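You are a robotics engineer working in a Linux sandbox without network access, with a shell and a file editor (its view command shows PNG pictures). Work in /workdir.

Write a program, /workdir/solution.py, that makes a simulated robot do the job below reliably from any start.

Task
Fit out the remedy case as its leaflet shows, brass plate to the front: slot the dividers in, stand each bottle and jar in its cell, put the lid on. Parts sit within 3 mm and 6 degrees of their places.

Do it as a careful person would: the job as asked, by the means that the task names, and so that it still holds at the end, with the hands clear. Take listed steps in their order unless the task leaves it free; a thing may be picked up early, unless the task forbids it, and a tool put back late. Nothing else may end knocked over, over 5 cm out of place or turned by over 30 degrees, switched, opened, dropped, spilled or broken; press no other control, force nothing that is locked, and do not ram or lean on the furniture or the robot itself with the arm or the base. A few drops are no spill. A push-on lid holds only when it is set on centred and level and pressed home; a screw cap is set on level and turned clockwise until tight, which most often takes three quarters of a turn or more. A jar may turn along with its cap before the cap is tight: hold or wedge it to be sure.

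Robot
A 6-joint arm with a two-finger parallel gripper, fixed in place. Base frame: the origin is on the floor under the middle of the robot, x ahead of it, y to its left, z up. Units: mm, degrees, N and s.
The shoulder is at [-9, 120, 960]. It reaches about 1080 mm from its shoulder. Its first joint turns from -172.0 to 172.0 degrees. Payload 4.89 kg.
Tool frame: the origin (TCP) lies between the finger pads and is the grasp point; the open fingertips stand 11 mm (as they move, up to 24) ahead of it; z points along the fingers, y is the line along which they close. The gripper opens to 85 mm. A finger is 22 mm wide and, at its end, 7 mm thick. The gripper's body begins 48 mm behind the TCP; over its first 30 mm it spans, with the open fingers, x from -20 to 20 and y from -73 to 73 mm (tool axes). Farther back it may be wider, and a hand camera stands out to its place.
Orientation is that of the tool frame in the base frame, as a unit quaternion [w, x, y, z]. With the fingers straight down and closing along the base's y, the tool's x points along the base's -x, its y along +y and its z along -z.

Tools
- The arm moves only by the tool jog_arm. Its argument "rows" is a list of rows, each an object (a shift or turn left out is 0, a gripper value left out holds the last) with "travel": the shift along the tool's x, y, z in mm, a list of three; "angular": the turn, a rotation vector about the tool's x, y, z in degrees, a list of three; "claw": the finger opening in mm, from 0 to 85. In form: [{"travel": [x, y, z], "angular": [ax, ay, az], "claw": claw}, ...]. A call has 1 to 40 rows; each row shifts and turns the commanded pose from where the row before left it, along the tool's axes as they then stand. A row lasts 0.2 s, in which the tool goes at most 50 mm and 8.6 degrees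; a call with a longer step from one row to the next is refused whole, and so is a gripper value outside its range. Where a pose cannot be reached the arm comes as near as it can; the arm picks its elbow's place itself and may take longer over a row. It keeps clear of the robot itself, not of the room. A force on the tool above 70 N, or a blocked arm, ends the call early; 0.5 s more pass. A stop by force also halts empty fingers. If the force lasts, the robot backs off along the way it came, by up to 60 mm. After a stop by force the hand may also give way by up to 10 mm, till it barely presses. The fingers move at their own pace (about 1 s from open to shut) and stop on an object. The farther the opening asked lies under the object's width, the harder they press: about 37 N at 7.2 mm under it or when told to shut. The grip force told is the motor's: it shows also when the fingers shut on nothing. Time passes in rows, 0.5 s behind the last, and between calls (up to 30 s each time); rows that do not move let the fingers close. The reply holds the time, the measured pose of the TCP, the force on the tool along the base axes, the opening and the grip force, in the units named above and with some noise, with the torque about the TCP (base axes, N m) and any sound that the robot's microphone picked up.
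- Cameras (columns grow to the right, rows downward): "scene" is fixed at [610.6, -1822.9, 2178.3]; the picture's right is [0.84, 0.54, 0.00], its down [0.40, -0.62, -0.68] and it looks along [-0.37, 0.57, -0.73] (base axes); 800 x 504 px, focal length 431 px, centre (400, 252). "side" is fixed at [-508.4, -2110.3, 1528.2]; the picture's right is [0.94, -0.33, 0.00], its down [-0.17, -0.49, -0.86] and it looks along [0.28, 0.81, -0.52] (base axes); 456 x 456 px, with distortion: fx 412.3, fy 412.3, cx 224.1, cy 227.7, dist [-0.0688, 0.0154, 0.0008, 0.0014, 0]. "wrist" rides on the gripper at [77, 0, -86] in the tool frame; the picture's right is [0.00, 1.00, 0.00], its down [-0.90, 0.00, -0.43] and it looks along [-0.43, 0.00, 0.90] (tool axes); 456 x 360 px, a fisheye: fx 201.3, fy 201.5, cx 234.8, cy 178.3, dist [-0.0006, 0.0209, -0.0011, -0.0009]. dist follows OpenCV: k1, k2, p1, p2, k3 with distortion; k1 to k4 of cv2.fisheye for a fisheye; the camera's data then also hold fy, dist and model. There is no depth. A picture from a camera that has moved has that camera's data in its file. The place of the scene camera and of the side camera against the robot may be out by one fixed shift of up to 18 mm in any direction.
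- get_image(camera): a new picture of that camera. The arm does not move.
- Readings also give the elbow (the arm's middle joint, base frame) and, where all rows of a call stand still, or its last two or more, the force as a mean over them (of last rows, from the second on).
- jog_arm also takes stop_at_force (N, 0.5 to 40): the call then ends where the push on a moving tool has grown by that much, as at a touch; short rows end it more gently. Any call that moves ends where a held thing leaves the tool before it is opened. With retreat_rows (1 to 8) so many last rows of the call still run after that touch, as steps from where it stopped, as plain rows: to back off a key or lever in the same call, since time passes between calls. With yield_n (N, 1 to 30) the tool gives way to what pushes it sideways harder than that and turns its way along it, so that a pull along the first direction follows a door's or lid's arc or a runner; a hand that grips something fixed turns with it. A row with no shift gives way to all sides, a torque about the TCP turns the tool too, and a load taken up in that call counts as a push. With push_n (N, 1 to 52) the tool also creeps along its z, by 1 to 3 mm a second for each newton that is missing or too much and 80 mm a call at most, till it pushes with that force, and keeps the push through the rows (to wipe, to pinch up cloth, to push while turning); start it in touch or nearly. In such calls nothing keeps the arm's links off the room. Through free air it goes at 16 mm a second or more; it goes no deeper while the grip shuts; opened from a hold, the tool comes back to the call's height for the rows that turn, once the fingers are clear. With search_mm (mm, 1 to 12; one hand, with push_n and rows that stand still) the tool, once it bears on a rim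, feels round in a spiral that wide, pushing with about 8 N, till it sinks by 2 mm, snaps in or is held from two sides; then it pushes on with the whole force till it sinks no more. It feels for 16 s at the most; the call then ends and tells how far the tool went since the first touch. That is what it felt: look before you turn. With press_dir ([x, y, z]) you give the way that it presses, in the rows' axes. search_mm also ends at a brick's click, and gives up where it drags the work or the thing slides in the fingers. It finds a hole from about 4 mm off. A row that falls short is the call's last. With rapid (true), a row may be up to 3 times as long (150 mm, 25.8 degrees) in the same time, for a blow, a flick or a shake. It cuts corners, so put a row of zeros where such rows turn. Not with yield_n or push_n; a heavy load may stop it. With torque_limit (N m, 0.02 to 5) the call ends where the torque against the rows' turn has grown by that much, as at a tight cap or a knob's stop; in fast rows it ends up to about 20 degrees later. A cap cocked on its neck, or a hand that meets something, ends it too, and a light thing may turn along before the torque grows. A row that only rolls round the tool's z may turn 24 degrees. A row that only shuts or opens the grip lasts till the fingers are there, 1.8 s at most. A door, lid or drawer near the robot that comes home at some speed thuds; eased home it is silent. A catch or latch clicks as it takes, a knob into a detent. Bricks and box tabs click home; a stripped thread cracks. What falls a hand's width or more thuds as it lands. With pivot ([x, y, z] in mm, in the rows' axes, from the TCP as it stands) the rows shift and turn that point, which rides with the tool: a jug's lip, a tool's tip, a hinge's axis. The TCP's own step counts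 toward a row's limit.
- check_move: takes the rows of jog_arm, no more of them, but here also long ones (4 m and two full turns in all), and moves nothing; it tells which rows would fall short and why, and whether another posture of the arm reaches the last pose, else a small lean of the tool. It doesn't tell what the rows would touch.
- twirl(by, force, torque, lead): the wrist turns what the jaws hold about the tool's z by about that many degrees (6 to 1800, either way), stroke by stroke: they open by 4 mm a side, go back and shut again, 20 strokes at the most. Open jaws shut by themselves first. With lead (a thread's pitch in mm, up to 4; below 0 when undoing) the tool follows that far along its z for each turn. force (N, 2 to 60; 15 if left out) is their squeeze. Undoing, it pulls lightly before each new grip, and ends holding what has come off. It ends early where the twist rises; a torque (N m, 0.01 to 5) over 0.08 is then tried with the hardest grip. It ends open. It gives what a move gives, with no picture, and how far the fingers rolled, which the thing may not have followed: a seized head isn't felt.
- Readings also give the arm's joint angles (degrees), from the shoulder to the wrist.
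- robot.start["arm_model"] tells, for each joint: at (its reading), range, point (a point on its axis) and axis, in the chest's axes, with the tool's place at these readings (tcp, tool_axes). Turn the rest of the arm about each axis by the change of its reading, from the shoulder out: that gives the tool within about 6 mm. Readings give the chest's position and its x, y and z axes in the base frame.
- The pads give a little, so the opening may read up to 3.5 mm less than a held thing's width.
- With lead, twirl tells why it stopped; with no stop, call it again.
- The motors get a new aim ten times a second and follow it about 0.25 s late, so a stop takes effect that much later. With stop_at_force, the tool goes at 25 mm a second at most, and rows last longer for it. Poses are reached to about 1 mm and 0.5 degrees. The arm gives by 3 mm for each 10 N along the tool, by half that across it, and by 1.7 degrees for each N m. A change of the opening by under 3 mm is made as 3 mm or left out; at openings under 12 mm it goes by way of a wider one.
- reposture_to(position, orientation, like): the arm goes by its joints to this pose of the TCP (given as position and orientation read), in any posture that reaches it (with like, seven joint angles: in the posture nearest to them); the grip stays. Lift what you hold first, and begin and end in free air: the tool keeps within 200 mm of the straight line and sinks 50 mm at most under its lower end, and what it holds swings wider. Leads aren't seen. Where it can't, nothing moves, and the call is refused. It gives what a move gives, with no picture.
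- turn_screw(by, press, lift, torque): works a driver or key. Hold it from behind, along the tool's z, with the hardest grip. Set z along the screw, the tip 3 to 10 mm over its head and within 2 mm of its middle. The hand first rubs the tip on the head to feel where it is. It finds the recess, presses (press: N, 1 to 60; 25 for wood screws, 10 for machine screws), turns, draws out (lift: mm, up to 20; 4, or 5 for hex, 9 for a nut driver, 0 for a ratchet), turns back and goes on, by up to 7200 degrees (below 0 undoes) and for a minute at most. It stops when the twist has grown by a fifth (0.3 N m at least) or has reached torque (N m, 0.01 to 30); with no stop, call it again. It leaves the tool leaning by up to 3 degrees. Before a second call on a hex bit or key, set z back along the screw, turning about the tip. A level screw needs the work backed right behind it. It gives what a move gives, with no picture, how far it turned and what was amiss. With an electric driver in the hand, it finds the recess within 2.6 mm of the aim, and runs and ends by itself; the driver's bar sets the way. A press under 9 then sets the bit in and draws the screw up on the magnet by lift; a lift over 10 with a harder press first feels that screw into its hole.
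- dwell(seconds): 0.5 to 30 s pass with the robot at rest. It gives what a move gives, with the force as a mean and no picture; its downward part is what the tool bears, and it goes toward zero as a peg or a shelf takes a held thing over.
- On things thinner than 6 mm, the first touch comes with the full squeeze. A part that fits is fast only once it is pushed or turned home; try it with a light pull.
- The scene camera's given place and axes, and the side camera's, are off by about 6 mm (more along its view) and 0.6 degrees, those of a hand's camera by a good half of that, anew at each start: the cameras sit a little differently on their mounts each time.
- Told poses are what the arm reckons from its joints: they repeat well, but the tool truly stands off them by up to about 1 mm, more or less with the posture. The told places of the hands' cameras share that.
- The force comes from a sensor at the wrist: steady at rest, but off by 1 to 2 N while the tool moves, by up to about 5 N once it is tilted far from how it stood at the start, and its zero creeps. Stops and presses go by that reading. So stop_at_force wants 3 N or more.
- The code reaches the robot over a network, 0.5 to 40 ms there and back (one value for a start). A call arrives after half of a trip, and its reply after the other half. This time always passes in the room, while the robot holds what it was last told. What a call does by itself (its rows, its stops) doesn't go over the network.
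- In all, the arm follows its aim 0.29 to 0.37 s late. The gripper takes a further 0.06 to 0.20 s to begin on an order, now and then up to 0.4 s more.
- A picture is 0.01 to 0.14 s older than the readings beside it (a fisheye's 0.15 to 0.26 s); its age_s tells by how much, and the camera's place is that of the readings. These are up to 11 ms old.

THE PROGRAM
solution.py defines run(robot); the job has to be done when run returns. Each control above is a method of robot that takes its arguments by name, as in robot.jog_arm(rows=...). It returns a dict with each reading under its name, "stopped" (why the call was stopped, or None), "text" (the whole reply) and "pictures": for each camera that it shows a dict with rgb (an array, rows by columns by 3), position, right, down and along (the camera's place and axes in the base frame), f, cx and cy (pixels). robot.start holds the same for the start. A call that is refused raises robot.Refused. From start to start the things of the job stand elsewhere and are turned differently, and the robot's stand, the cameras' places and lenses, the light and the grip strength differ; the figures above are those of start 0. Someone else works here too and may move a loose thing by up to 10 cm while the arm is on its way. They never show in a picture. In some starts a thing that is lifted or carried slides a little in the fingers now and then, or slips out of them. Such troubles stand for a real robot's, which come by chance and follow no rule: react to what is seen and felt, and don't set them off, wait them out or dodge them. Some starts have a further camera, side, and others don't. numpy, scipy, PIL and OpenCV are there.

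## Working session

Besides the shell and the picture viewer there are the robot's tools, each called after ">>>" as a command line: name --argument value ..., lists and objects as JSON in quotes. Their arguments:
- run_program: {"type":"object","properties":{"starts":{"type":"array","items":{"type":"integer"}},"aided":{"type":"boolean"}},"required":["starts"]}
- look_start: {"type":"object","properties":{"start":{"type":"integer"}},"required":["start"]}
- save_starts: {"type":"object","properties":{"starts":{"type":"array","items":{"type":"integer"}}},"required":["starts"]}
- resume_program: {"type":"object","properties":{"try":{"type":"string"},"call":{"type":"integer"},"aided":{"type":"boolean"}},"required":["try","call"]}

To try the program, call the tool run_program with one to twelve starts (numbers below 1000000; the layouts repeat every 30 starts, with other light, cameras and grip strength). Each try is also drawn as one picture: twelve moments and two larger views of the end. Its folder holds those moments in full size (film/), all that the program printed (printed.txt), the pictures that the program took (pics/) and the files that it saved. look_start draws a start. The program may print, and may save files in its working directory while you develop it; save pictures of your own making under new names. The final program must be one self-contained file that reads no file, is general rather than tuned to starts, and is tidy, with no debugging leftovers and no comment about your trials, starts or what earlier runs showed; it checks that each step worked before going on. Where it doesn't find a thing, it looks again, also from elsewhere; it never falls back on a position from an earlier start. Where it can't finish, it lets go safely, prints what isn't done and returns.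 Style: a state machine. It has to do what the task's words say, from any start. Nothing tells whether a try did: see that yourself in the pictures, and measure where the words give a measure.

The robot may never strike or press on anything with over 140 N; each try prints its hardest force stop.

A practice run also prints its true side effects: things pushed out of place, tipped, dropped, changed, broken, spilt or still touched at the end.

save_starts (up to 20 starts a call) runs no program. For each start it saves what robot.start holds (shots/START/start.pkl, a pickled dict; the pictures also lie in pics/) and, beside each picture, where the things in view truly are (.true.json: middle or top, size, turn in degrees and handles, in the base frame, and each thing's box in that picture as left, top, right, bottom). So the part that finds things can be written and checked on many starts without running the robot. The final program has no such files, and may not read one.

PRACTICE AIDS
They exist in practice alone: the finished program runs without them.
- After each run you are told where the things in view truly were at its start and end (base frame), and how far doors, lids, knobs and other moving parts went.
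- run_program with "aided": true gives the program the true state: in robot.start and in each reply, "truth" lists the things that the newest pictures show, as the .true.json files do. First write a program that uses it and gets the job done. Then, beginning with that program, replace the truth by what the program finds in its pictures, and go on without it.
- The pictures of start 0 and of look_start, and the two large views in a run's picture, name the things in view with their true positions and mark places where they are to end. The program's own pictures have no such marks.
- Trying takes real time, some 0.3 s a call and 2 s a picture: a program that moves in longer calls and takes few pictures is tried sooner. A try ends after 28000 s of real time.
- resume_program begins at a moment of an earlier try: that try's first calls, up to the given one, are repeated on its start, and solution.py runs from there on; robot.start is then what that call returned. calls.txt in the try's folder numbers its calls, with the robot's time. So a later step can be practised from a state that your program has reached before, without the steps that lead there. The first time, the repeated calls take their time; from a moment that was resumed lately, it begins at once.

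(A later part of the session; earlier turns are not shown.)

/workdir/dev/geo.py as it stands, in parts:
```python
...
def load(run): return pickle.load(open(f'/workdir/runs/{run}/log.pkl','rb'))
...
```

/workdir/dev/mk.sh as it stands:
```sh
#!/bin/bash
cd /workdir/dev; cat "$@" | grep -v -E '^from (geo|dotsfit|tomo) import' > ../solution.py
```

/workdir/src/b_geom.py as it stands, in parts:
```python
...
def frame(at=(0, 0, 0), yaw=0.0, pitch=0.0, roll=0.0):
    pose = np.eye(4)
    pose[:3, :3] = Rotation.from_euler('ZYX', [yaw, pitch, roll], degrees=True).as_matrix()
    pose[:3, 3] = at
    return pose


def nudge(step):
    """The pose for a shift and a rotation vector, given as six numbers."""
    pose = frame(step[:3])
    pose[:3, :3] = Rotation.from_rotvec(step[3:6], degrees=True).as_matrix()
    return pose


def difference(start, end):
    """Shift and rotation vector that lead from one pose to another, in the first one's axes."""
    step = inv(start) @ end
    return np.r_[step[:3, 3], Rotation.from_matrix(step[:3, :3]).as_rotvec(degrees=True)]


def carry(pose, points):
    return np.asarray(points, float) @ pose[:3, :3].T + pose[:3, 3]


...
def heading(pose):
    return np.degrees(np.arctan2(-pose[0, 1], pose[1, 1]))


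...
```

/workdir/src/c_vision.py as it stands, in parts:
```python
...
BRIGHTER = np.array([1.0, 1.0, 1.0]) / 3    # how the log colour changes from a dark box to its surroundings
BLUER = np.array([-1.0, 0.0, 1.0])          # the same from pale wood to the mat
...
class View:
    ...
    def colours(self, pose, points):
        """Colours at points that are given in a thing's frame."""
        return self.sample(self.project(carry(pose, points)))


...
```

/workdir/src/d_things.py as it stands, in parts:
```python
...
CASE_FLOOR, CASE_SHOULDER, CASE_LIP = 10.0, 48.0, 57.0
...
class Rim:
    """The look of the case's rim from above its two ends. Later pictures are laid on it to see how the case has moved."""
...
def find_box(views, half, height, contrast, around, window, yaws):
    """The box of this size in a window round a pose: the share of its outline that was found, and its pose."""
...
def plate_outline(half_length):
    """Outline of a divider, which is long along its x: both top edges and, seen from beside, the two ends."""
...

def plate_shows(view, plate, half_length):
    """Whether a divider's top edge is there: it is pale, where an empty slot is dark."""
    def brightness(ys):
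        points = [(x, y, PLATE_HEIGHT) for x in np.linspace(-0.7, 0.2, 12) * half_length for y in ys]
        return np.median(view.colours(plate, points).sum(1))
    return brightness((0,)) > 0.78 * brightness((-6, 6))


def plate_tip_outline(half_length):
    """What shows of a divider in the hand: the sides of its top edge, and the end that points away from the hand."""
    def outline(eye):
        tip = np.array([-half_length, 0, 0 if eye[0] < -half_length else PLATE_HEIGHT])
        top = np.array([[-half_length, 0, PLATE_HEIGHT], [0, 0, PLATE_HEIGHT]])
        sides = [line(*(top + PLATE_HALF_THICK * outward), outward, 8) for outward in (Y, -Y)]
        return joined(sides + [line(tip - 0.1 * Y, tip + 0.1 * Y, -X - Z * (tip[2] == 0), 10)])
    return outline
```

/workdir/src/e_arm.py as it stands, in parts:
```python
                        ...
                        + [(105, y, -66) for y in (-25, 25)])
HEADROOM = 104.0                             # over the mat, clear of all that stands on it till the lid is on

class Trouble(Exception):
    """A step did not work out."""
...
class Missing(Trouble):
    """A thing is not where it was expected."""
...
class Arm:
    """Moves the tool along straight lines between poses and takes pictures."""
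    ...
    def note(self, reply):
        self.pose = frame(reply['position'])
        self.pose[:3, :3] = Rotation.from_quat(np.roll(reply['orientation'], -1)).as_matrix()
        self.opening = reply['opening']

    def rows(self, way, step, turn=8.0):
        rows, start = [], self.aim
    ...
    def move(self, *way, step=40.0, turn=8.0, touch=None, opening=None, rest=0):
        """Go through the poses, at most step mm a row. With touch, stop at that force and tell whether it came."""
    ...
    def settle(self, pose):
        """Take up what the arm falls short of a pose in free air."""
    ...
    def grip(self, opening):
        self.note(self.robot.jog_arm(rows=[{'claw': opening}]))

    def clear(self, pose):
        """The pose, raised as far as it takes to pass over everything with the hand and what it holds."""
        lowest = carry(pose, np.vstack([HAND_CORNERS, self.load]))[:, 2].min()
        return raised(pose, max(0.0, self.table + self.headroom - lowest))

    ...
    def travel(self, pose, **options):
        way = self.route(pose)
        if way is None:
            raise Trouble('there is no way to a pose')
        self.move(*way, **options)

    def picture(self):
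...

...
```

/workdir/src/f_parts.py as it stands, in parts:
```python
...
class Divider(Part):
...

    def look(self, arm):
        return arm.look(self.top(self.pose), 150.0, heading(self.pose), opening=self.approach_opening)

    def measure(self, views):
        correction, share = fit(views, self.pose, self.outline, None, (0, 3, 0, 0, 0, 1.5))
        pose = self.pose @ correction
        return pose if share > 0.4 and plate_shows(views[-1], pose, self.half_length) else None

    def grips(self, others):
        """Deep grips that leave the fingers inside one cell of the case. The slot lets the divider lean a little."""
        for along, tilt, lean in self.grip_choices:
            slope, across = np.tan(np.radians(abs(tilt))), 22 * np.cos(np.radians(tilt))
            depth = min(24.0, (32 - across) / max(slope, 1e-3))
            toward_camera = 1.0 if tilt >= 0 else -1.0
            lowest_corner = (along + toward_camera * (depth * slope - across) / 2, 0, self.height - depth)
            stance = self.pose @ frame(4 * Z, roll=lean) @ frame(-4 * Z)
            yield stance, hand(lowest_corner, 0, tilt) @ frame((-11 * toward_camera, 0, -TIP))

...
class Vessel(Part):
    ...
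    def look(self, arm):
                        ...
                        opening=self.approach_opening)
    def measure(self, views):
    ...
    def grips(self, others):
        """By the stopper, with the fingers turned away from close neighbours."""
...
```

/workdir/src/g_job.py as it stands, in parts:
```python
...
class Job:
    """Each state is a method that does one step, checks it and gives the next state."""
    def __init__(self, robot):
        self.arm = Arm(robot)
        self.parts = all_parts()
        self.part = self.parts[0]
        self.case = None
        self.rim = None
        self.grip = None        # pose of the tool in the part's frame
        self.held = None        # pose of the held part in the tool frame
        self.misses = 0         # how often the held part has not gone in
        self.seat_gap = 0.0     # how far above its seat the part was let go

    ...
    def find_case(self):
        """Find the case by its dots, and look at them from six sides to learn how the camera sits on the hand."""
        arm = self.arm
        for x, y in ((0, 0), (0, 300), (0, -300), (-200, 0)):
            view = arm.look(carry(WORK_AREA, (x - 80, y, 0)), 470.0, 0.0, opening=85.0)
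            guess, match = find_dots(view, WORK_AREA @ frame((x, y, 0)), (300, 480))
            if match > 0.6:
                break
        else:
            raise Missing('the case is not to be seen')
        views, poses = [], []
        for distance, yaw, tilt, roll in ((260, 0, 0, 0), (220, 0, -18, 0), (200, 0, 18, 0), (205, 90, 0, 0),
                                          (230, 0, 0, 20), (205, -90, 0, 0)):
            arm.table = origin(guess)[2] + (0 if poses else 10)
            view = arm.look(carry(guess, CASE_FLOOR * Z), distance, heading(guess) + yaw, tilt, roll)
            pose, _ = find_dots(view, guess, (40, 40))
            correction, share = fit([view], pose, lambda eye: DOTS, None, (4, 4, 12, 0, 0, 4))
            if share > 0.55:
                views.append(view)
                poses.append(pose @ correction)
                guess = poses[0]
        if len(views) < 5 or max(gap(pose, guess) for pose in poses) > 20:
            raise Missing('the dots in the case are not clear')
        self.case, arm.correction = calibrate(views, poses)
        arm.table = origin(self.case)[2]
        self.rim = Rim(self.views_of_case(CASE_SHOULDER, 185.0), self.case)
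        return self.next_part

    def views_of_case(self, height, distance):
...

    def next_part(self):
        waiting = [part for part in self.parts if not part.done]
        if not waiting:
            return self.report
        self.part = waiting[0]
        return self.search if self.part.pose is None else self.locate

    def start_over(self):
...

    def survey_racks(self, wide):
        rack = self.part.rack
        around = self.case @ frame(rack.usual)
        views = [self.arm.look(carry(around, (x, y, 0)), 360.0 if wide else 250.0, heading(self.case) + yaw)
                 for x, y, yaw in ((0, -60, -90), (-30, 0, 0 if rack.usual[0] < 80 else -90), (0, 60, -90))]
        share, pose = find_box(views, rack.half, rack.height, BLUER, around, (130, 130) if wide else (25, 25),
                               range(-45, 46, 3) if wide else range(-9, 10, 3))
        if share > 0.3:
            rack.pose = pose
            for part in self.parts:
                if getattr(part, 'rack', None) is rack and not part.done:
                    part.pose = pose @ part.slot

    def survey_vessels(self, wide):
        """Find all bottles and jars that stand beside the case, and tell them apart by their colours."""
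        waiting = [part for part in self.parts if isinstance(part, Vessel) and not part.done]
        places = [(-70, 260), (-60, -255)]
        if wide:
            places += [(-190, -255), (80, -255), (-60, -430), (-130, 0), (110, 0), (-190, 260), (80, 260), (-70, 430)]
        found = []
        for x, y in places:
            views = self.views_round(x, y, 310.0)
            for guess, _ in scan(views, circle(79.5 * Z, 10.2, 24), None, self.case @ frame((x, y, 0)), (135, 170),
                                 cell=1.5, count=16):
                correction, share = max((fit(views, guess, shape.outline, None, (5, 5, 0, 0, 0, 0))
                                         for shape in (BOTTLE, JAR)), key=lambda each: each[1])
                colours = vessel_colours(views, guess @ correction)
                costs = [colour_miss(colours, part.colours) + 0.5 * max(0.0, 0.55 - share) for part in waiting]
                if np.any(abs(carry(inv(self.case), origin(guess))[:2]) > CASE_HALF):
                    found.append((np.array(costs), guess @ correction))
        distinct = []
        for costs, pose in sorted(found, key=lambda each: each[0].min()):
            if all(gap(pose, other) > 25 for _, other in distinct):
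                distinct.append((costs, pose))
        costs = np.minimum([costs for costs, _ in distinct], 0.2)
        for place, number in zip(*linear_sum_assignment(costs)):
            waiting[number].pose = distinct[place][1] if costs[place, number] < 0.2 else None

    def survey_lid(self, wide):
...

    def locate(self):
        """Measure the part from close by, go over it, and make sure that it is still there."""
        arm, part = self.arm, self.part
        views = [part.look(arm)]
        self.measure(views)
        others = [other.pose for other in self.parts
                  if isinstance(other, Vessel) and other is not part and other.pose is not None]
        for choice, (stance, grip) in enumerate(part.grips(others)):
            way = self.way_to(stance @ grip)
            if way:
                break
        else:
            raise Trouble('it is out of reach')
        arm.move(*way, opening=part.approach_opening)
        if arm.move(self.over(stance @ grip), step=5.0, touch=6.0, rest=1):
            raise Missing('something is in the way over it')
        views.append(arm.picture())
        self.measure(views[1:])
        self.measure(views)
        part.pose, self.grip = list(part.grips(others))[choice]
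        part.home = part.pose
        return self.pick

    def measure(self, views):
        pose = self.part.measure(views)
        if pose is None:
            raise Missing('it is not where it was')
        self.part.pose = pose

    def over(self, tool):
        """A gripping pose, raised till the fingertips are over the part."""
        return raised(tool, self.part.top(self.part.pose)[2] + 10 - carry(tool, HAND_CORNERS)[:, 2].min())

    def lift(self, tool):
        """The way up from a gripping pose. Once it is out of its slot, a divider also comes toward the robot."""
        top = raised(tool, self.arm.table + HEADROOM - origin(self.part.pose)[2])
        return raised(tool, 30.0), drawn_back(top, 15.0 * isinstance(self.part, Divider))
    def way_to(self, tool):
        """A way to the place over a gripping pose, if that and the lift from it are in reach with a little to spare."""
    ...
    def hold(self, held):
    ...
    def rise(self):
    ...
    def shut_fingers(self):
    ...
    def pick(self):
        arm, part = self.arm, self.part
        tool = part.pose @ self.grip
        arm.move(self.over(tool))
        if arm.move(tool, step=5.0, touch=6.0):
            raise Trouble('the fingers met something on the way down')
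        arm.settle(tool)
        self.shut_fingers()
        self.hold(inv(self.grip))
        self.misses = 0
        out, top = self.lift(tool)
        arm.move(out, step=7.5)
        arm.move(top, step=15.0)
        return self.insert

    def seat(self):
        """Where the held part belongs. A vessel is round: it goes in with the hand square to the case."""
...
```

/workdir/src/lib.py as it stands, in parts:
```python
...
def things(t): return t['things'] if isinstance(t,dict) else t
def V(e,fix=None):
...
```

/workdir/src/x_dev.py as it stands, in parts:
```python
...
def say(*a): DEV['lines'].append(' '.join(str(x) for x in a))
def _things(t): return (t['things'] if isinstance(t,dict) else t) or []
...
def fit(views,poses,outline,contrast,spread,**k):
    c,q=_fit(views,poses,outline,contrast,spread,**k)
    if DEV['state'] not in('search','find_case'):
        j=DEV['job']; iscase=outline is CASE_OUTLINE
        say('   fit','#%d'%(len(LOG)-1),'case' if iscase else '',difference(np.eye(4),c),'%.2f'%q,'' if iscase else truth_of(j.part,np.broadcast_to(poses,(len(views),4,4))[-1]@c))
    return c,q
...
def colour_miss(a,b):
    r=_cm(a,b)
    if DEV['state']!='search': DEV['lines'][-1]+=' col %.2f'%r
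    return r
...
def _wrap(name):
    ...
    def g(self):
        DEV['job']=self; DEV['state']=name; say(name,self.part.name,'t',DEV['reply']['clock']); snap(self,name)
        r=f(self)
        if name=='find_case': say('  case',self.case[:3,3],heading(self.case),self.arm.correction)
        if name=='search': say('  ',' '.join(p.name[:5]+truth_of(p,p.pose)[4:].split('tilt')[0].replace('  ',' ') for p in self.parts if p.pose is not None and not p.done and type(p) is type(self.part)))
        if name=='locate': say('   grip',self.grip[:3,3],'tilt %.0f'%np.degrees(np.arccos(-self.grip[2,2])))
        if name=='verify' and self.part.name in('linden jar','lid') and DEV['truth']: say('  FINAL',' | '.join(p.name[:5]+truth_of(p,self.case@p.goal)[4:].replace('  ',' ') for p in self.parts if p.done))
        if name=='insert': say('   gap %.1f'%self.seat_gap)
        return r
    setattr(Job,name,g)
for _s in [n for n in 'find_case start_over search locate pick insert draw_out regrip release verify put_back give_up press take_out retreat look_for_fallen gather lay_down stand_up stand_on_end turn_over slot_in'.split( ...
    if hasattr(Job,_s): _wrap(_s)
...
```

View /workdir/v/a.png

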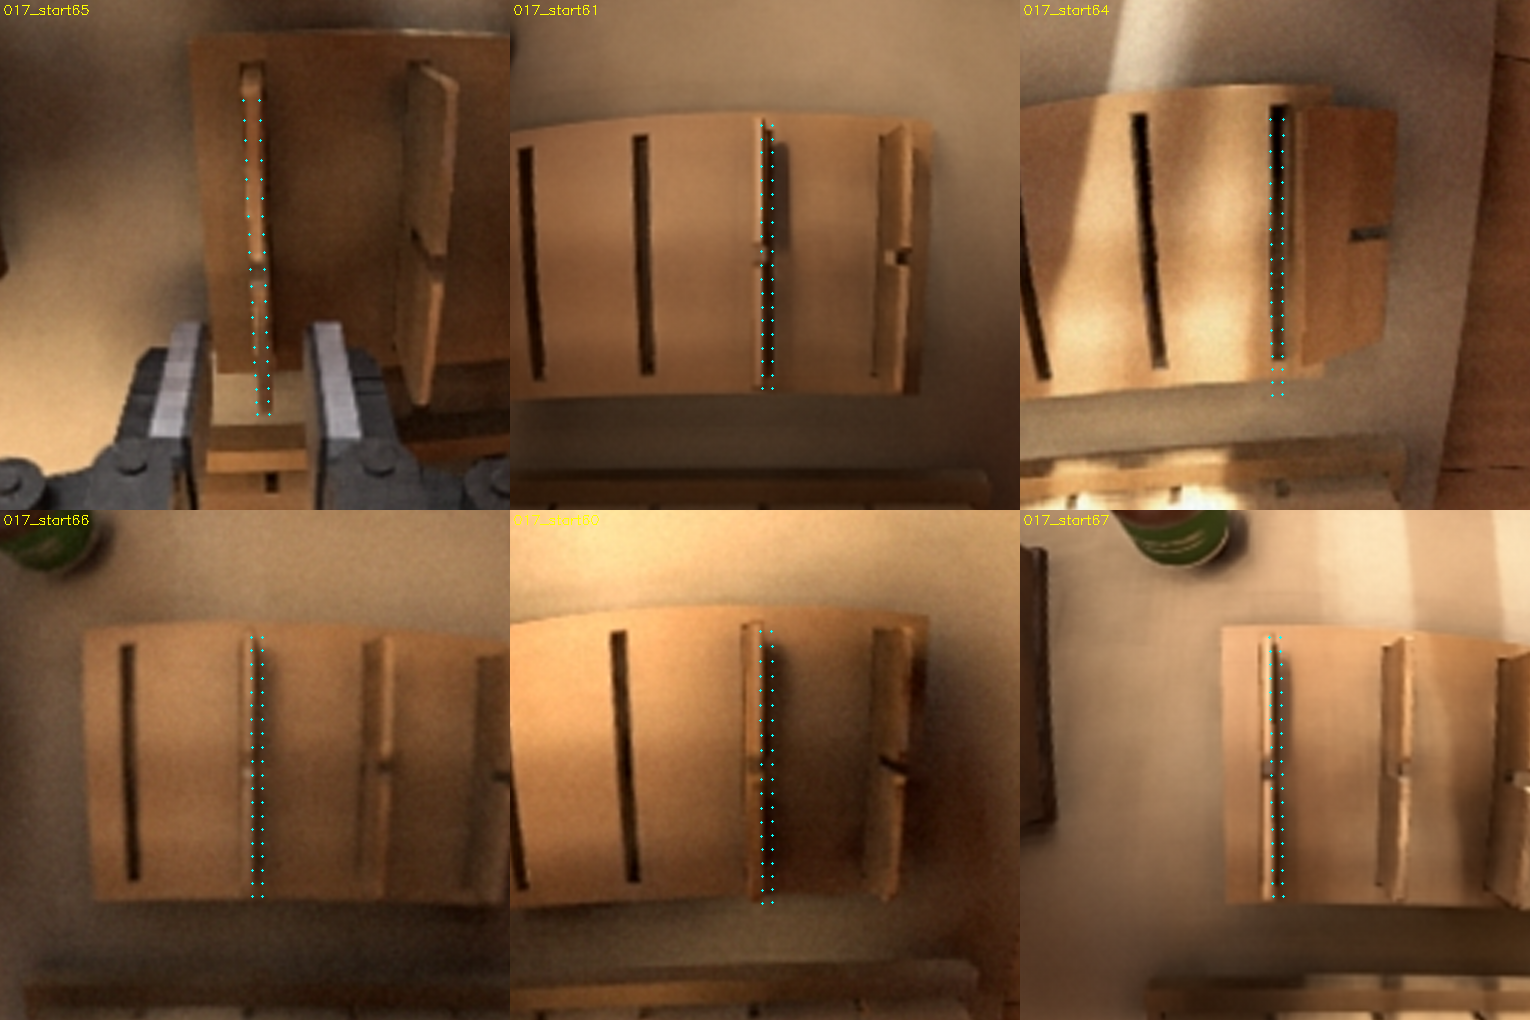

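```bash
cd /workdir; for s in 34 66 67; do echo == $s; sed -n '/^pick long/,/^verify long/p' runs/017_start$s/dev.txt | grep -v -E "rim|case" | head -24 | cut -c1-110; done; grep -h -A5 "^locate long" runs/017*/dev.txt | grep -B1 grip | cut -c1-100 | grep -v '^--'; sed -n 26,33p runs/017_start76/dev.txt; python - <<'E'
import pickle
s=pickle.load(open('/workdir/shots/0/start.pkl','rb')) if __import__('os').path.exists('/workdir/shots/0/start.pkl') else None
print(s['arm_model'])
E
```

```text
== 34
pick long divider t 241.3
insert long divider t 251.9
   touch 4.0 short of aim [-0.7 -2.5  1.3] F [-0.4  1.2  1. ]
   touch 5.0 short of aim [0.1 0.6 6. ] F [0.  1.6 1.2]
   gap 0.2
draw_out long divider t 272.9
regrip long divider t 281.8
   touch 4.0 short of aim [ 0.8 -1.  11.6] F [-0.6  1.4  2.2]
insert long divider t 297.3
   NOTOUCH 5.0 [-0.7 -1.4  1.4] [-1.3  1.   3.2]
   touch 5.0 short of aim [-0.6 -2.4 38. ] F [-0.6 -0.6  2.2]
   gap 26.2
draw_out long divider t 318.0
insert long divider t 326.9
   touch 5.0 short of aim [-0.7 -0.4 39.3] F [-1.3  2.3 -0.1]
   gap 27.3
draw_out long divider t 347.9
regrip long divider t 356.7
   touch 4.0 short of aim [ 0.  -0.2  6.4] F [-0.6  1.6  1.8]
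insert long divider t 372.5
   touch 5.0 short of aim [ 0.4 -0.6 10. ] F [-0.3  2.2  1.7]
   gap -1.9
release long divider t 396.9
verify long divider t 399.8
== 66
pick long divider t 311.2
insert long divider t 318.8
   touch 4.0 short of aim [-1.1 -5.5  0.3] F [ 0.1 -0.6 -0.4]
   touch 5.0 short of aim [ 0.5  2.3 10.2] F [-0.1 -0.3  1. ]
   gap -1.3
draw_out long divider t 337.2
regrip long divider t 345.1
   touch 4.0 short of aim [ 0.2  0.5 16. ] F [ 0.  -0.2  0.3]
insert long divider t 359.5
   touch 4.0 short of aim [-0.1 -2.4 -0.2] F [ 0.5 -0.3 -0.3]
   touch 5.0 short of aim [ 0.1  0.2 10.2] F [ 0.4 -0.3 -0.2]
   gap -1.8
release long divider t 384.6
verify long divider t 388.2
== 67
pick long divider t 260.1
insert long divider t 271.2
   touch 4.0 short of aim [0.4 0.1 7.9] F [0.  0.2 0.4]
   gap 0.2
draw_out long divider t 284.1
regrip long divider t 291.8
   touch 4.0 short of aim [-0.4  0.1 29.8] F [-0.3  0.1  1.8]
  ! Dropped t 308.1 in regrip from pick [ -8.    0.3 100.4]
start_over long divider t 308.1
locate long divider t 310.0
  ! MOVED long divider [795.  90. 859.] [  0. 326. -73.]
   fit #44  [0.  0.1 0.  0.  0.  0.1] 0.58 true [-2.  -9.   9.4] tilt 0
search long divider t 311.7
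   long  [ -2.7 -10.8  9.4] 
locate long divider t 317.7
   fit #48  [ 0.  -1.1  0.   0.   0.  -0.2] 0.72 true [-2.7 -9.8  9.4] tilt 0
search long divider t 319.5
   long  [ -2.9 -10.8  9.4] 
locate long divider t 325.5
   fit #52  [ 0.  -1.2  0.   0.   0.  -0.3] 0.67 true [-2.8 -9.7  9.4] tilt 0
search long divider t 327.3
   long  [ -2.5 -10.8  9.4] 
locate long divider t 333.3
   fit #56  [ 0.  -1.1  0.   0.   0.  -0.1] 0.62 true [-2.5 -9.7  9.4] tilt 0
   fit #36  [ 0.  -0.4  0.   0.   0.  -0. ] 0.68 true [ 0.9 -1.6 -1.1] tilt 0
   grip [48.7  0.  48.3] tilt 45
   fit #40  [0.  0.3 0.  0.  0.  0. ] 0.72 true [-1.4 -1.5 -1.4] tilt 0
   grip [ 3.8  0.  42.3] tilt 20
   fit #36  [ 0.  -0.2  0.   0.   0.  -0. ] 0.68 true [ 0.4 -0.2 -0.7] tilt 0
   grip [ 0.  0. 40.] tilt 0
   fit #47  [0.  1.  0.  0.  0.  0.2] 0.46 true [ 1.  -0.7 -0.8] tilt 0
   grip [ 0.  0. 40.] tilt 0
   fit #40  [ 0.   0.3  0.   0.   0.  -0. ] 0.65 true [ 1.2 -0.2 -1.6] tilt 0
   grip [ 0.  0. 40.] tilt 0
   fit #39  [0.  0.1 0.  0.  0.  0.1] 0.71 true [ 0.8  0.6 -0.4] tilt 0
   grip [46.8  0.  46. ] tilt 35
   fit #36  [ 0.  0.  0.  0.  0. -0.] 0.77 true [ 1.1 -0.  -0.6] tilt 0
   grip [ 6.8  0.  46. ] tilt 35
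   fit #36  [ 0.  -0.   0.   0.   0.  -0.1] 0.83 true [ 0.8 -0.6 -0.7] tilt 0
   grip [ 0.  0. 40.] tilt 0
pick short divider 2 t 94.1
insert short divider 2 t 104.4
   fit #19  [-0.4  0.1  0.   0.   0.   0. ] 0.79 true [-0.2  1.1 -0.1] tilt 0
   touch 5.0 short of aim [-0.6  0.6  5.8] F [ 1.2  0.5 -0.4]
   gap -0.3
draw_out short divider 2 t 123.9
  ! Dropped t 130.0 in draw_out from pick [  54.2 -297.   104.4]
start_over short divider 2 t 130.0
{'at': [29.89, -2.52, 0.0, 104.89, 102.36, 89.99, 29.86], 'range': [[-170.0, 170.0], [-95.0, 112.0], [0.0, 0.0], [2.0, 164.0], [-66.0, 273.0], [-170.0, 170.0], [-175.0, 175.0]], 'point': [[60.0, 0.0, 0.0], [-8.8, 119.6, 0.0], [-8.8, 119.6, 0.0], [40.3, -3.2, 424.6], [372.3, 187.6, 340.6], [309.0, 297.7, 340.6], [395.7, 347.5, 240.6]], 'axis': [[0.0, 0.0, 1.0], [-0.4983, 0.867, 0.0], [0.0, 0.0, 0.0], [-0.4983, 0.867, 0.0], [0.4983, -0.867, 0.0], [-0.867, -0.4983, 0.0001], [-0.0002, 0.0002, -1.0]], 'slides': [False, False, False, False, False, False, False], 'tcp': [395.6, 347.5, 98.6], 'tool_axes': [[-1.0, -0.0006, 0.0002], [-0.0006, 1.0, 0.0002], [-0.0002, 0.0002, -1.0]]}
```

```bash
cd /workdir/src; cat > t_a.py <<'E'
exec(open('lib.py').read())
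import collections
rows=[]
for f in sorted(glob.glob('/workdir/runs/017*/log.pkl')):
    r=f.split('/')[3]; L=load(r); seen=collections.Counter()
    for i,e in enumerate(L):
        if not(e['tag'].startswith('locate') and 'divider' in e['tag']): continue
        seen[e['tag']]+=1
        if seen[e['tag']]>4: continue
        v=V(e); pose=e['part']; h=40.5 if 'short' in e['tag'] else 100.5
        t=min([t for t in things(e['truth']) if 'divider' in t['name']],key=lambda t:norm(np.array(t['centre'])-carry(pose,20*Z)))
        ty=carry(inv(pose),t['centre'])[1]
        out=[]
        for con in (None,-BRIGHTER):
            c,q=fit([v],pose,plate_outline(h),con,(0,3,0,0,0,1.5)); out+=[c[1,3]-ty,q]
        ys=np.arange(-12,12.1,.25)
        prof=np.log(np.median(v.colours(pose,[[(x,y,40) for x in np.linspace(-.7,.2,24)*h] for y in ys]).sum(-1),axis=1))
        m=ndimage.uniform_filter1d(prof,9); ridge=m-(np.roll(m,11)+np.roll(m,-11))/2; ridge[abs(ys)>7]=-9
        k=ridge.argmax(); out+=[ys[k]-ty,ridge[k], m[k]-np.median(prof)]
        rows.append((r[4:],i,e['tag'][7:12],t['tilt'],round(ty,1),np.array(out)))
A=np.array([r[-1] for r in rows if abs(r[4])<6 and r[3]<10])
print(len(A)); print(np.percentile(abs(A),[0,5,50,90,97,100],axis=0))
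for r in rows:
    if abs(r[-1][2])>1.8 or abs(r[-1][4])>1.8 or r[-1][3]<.25: print(*r)
E
python t_a.py
```

```text
108
[[0.01 0.53 0.02 0.45 0.01 0.2  0.  ]
 [0.09 0.58 0.08 0.48 0.05 0.28 0.05]
 [0.52 0.75 0.47 0.72 0.5  0.51 0.23]
 [1.53 0.87 1.57 0.86 1.58 0.71 0.46]
 [2.08 0.93 1.93 0.92 2.16 0.84 0.57]
 [2.55 0.95 3.14 0.95 2.61 0.99 0.65]]
start34 22 short 0 -0.2 [-0.17  0.57 -2.2   0.46 -0.76  0.29  0.11]
start34 36 long  0 -1.4 [1.96 0.84 1.76 0.72 2.17 0.58 0.16]
start60 13 short 0 1.2 [-1.39  0.64 -1.62  0.53 -2.45  0.43  0.24]
start60 18 short 0 1.1 [-1.46  0.73 -1.53  0.52 -2.61  0.29  0.21]
start60 26 short 0 2.8 [-1.79  0.71 -1.72  0.51 -2.04  0.5   0.16]
start60 32 short 0 0.6 [-0.99  0.78 -1.22  0.72 -1.88  0.44  0.3 ]
start60 39 long  0 -1.6 [1.55 0.79 1.56 0.72 1.81 0.64 0.26]
start64 29 short 124 20.8 [-24.01   0.75 -17.99   0.59 -27.07   0.4    0.48]
start64 33 short 124 21.5 [-24.41   0.81 -18.93   0.45 -27.28   0.59   0.44]
start65 13 short 0 0.0 [-2.55  0.69 -2.39  0.66 -2.29  0.56  0.56]
start65 18 short 0 0.1 [-2.38  0.59 -1.97  0.49 -2.12  0.49  0.48]
start67 44 long  0 -8.9 [ 9.02  0.58 12.69  0.42 12.88  0.59 -0.02]
start67 48 long  0 -10.8 [ 9.76  0.72 18.34  0.44 12.85  0.51 -0.04]
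start69 38 long  0 0.9 [-0.15  0.67 -3.14  0.51 -0.14  0.47  0.31]
start76 21 short 0 40.5 [-41.41   0.61 -44.68   0.54 -38.     0.46   0.16]
start76 25 short 0 42.0 [-41.77   0.71 -45.18   0.54 -45.28   0.42   0.01]
```

```bash
cd /workdir/src; python - <<'E'
s=open('f_parts.py').read()
a=s.index("    def look(self, arm):\n        return arm.look(self.top(self.pose), 150.0"); b=s.index("    def grips(self, others):\n        \"\"\"Deep grips")
s=s[:a]+s[b:]
s=s.replace("stance = self.pose @ frame(4 * Z, roll=lean)","stance = self.rack.pose @ self.slot @ frame(4 * Z, roll=lean)")
open('f_parts.py','w').write(s)

s=open('d_things.py').read()
a=s.index("def plate_shows("); b=s.index("def plate_tip_outline(")
s=s[:a]+s[b:]
open('d_things.py','w').write(s)

s=open('e_arm.py').read()
s=s.replace("""        self.opening = reply['opening']
""","""        self.opening = reply['opening']
        self.force = np.array(reply.get('mean force', reply['ft_force']))
""")
s=s.replace('''    def clear(self, pose):''','''    def ease(self, free_force):
        """Give way along the closing line till the held part no longer bears on the side of its slot."""
        for _ in range(3):
            push = (self.force - free_force) @ self.pose[:3, 1]
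            if abs(push) < 1.5:
                break
            self.move(self.aim @ frame((GIVE * push + 0.3 * np.sign(push)) * Y), rest=2)

    def clear(self, pose):''')
s=s.replace('''HEADROOM = 104.0 ''','''GIVE = 0.15                                  # of the arm across the tool, in mm for each N
HEADROOM = 104.0 ''')
open('e_arm.py','w').write(s)

s=open('g_job.py').read()
a=s.index("    def locate(self):"); b=s.index("    def measure(self, views):")
s=s[:a]+'''    def locate(self):
        """Measure a loose part from close by, go over it, and make sure that it is still there."""
        views = [self.part.look(self.arm)]
        self.measure(views)
        self.go_over()
        views.append(self.arm.picture())
        self.measure(views[1:])
        self.measure(views)
        return self.pick

    def record(self):
        """Picture the ground between the case and the racks, so that a divider that falls there shows as a change."""
        self.before = [self.arm.look(carry(self.case, (15, y, 0)), 300.0, heading(self.case), tilt, opening=20.0)
                       for y, tilt in ((-60, -10), (40, 12), (150, -10), (260, 12))]
        return self.approach

    def approach(self):
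        self.go_over()
        return self.pick

    def go_over(self):
        """Choose a grip that is in reach, and go over it."""
        arm, part = self.arm, self.part
        others = [other.pose for other in self.parts
                  if isinstance(other, Vessel) and other is not part and other.pose is not None]
        for part.pose, self.grip in part.grips(others):
            way = self.way_to(part.pose @ self.grip)
            if way:
                break
        else:
            raise Trouble('it is out of reach')
        arm.move(*way, opening=part.approach_opening)
        if arm.move(self.over(part.pose @ self.grip), step=5.0, touch=6.0, rest=1):
            raise Missing('something is in the way over it')

'''+s[b:]
s=s.replace('''        self.part = waiting[0]
        return self.search if self.part.pose is None else self.locate
''','''        self.part = waiting[0]
        return self.search if self.part.pose is None else self.record if isinstance(self.part, Divider) else self.locate
''')
s=s.replace('''        self.rim = Rim(self.views_of_case(CASE_SHOULDER, 185.0), self.case)
        return self.next_part
''','''        self.rim = Rim(self.views_of_case(CASE_SHOULDER, 185.0), self.case)
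        return self.survey
''')
s=s.replace('''    def next_part(self):''','''    def survey(self):
        """Look over all the parts."""
        self.survey_lid(wide=False)
        self.survey_vessels(wide=False)
        self.survey_racks(wide=False)
        return self.next_part

    def next_part(self):''')
a=s.index("    def survey_racks(self, wide):"); b=s.index("    def survey_vessels(self, wide):")
s=s[:a]+'''    def survey_racks(self, wide):
        for part in self.parts:
            if isinstance(part, Divider) and not part.done:
                part.rack.pose = self.find_rack(part.rack, wide) if part.rack.pose is None else part.rack.pose
                part.pose = None if part.rack.pose is None else part.rack.pose @ part.slot

    def find_rack(self, rack, wide):
        around = self.case @ frame(rack.usual)
        views = [self.arm.look(carry(around, (x, y, 0)), 360.0 if wide else 250.0, heading(self.case) + yaw)
                 for x, y, yaw in ((0, -60, -90), (-30, 0, 0 if rack.usual[0] < 80 else -90), (0, 60, -90))]
        share, pose = find_box(views, rack.half, rack.height, BLUER, around, (130, 130) if wide else (25, 25),
                               range(-45, 46, 3) if wide else range(-9, 10, 3))
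        return pose if share > 0.3 else None

'''+s[b:]
s=s.replace("places = [(-70, 260), (-60, -255)]","places = [(-60, -255), (-70, 260)]")
s=s.replace('''        arm.settle(tool)
        self.shut_fingers()
        self.hold(inv(self.grip))
        self.misses = 0
        out, top = self.lift(tool)
''','''        arm.settle(tool)
        free_force = arm.force
        self.shut_fingers()
        self.hold(inv(self.grip))
        arm.ease(free_force)
        part.home, self.misses = arm.aim @ self.held, 0
        out, top = self.lift(arm.aim)
''')
s=s.replace("        self.rim = None\n","        self.rim = None\n        self.before = []        # views of the ground from before a divider was picked up\n")
open('g_job.py','w').write(s)

s=open('x_dev.py').read()
s=s.replace("'find_case start_over","'find_case survey record approach start_over").replace("not in('search','find_case')","not in('search','find_case','survey')").replace("DEV['state']!='search'","DEV['state'] not in('search','survey')")
s=s.replace("if name=='search': say","if name in('search','survey'): say").replace(" and type(p) is type(self.part)))"," and (name=='survey' or type(p) is type(self.part))))").replace("if name=='locate': say","if name in('locate','approach'): say")
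s=s.replace("SNAP=[]\n","""_ease=Arm.ease
def _e(self,f):
    a=self.aim; p=(self.force-f)@self.pose[:3,:3]; _ease(self,f)
    if abs(p).max()>1.2: say('   ease',p,'moved %.1f'%difference(a,self.aim)[1],(self.force-f)@self.pose[:3,:3])
Arm.ease=_e
SNAP=[]
""")
open('x_dev.py','w').write(s)
E
cat > x_drop.py <<'E'
# ---- harness: my own drops, for pictures of fallen dividers
def _drops(j):
    arm=j.arm; j.find_case(); j.survey()
    seed=int(abs(j.case[0,3]*1000))%100000; rng=np.random.default_rng(seed)
    keep=int(rng.choice([0,1,2,4]))
    for n in range(5):
        j.part=part=j.parts[n]
        try:
            if n>=keep: j.record()
            j.approach(); j.pick()
            if n<keep:
                st=j.insert
                while st!=j.next_part: st=st()
                continue
            kind=rng.choice(['rack','rack','way','case','case'])
            if kind=='rack': pose=part.home@frame((rng.uniform(-12,4),rng.uniform(-5,5),rng.uniform(25,60)),rng.uniform(-2,2),rng.uniform(-8,8))
            elif kind=='way': pose=part.home@nudge(difference(part.home,j.seat())*rng.uniform(.1,.8))@frame(pitch=rng.uniform(-10,10))
            else: pose=j.seat()@frame((rng.uniform(-3,15),rng.uniform(-4,15),0),0,rng.uniform(-10,10))
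            arm.travel(pose@j.grip)
            if kind=='rack': arm.move(pose@j.grip,step=10)
            say('DROP',kind)
            arm.grip(14.0); arm.move(arm.aim,rest=4)
        except Trouble as e: say('trouble',e); arm.grip(14.0)
        j.hold(None); j.rise(); DEV['state']='after'
        for v in j.before: arm.travel(v.tool,opening=20.0,rest=1); arm.picture()
        old=[np.array(t['centre']) for e in LOG if e['tag']=='record '+part.name for t in _things(e['truth']) if 'divider' in t['name']]
        new=[np.array(t['centre']) for e in LOG[-4:] for t in _things(e['truth']) if 'divider' in t['name']]
        if not old: continue
        c=max(new,key=lambda c:min(norm(c-o) for o in old)); DEV['state']='close'
        for tilt,roll in ((24,0),(0,24),(-16,0),(0,-24)): arm.look(c+rng.normal(0,3,3),215.0,heading(j.case),tilt,roll)
Job.run=_drops
E
./mk.sh x_dev.py x_drop.py
```

```text
(no output)
```

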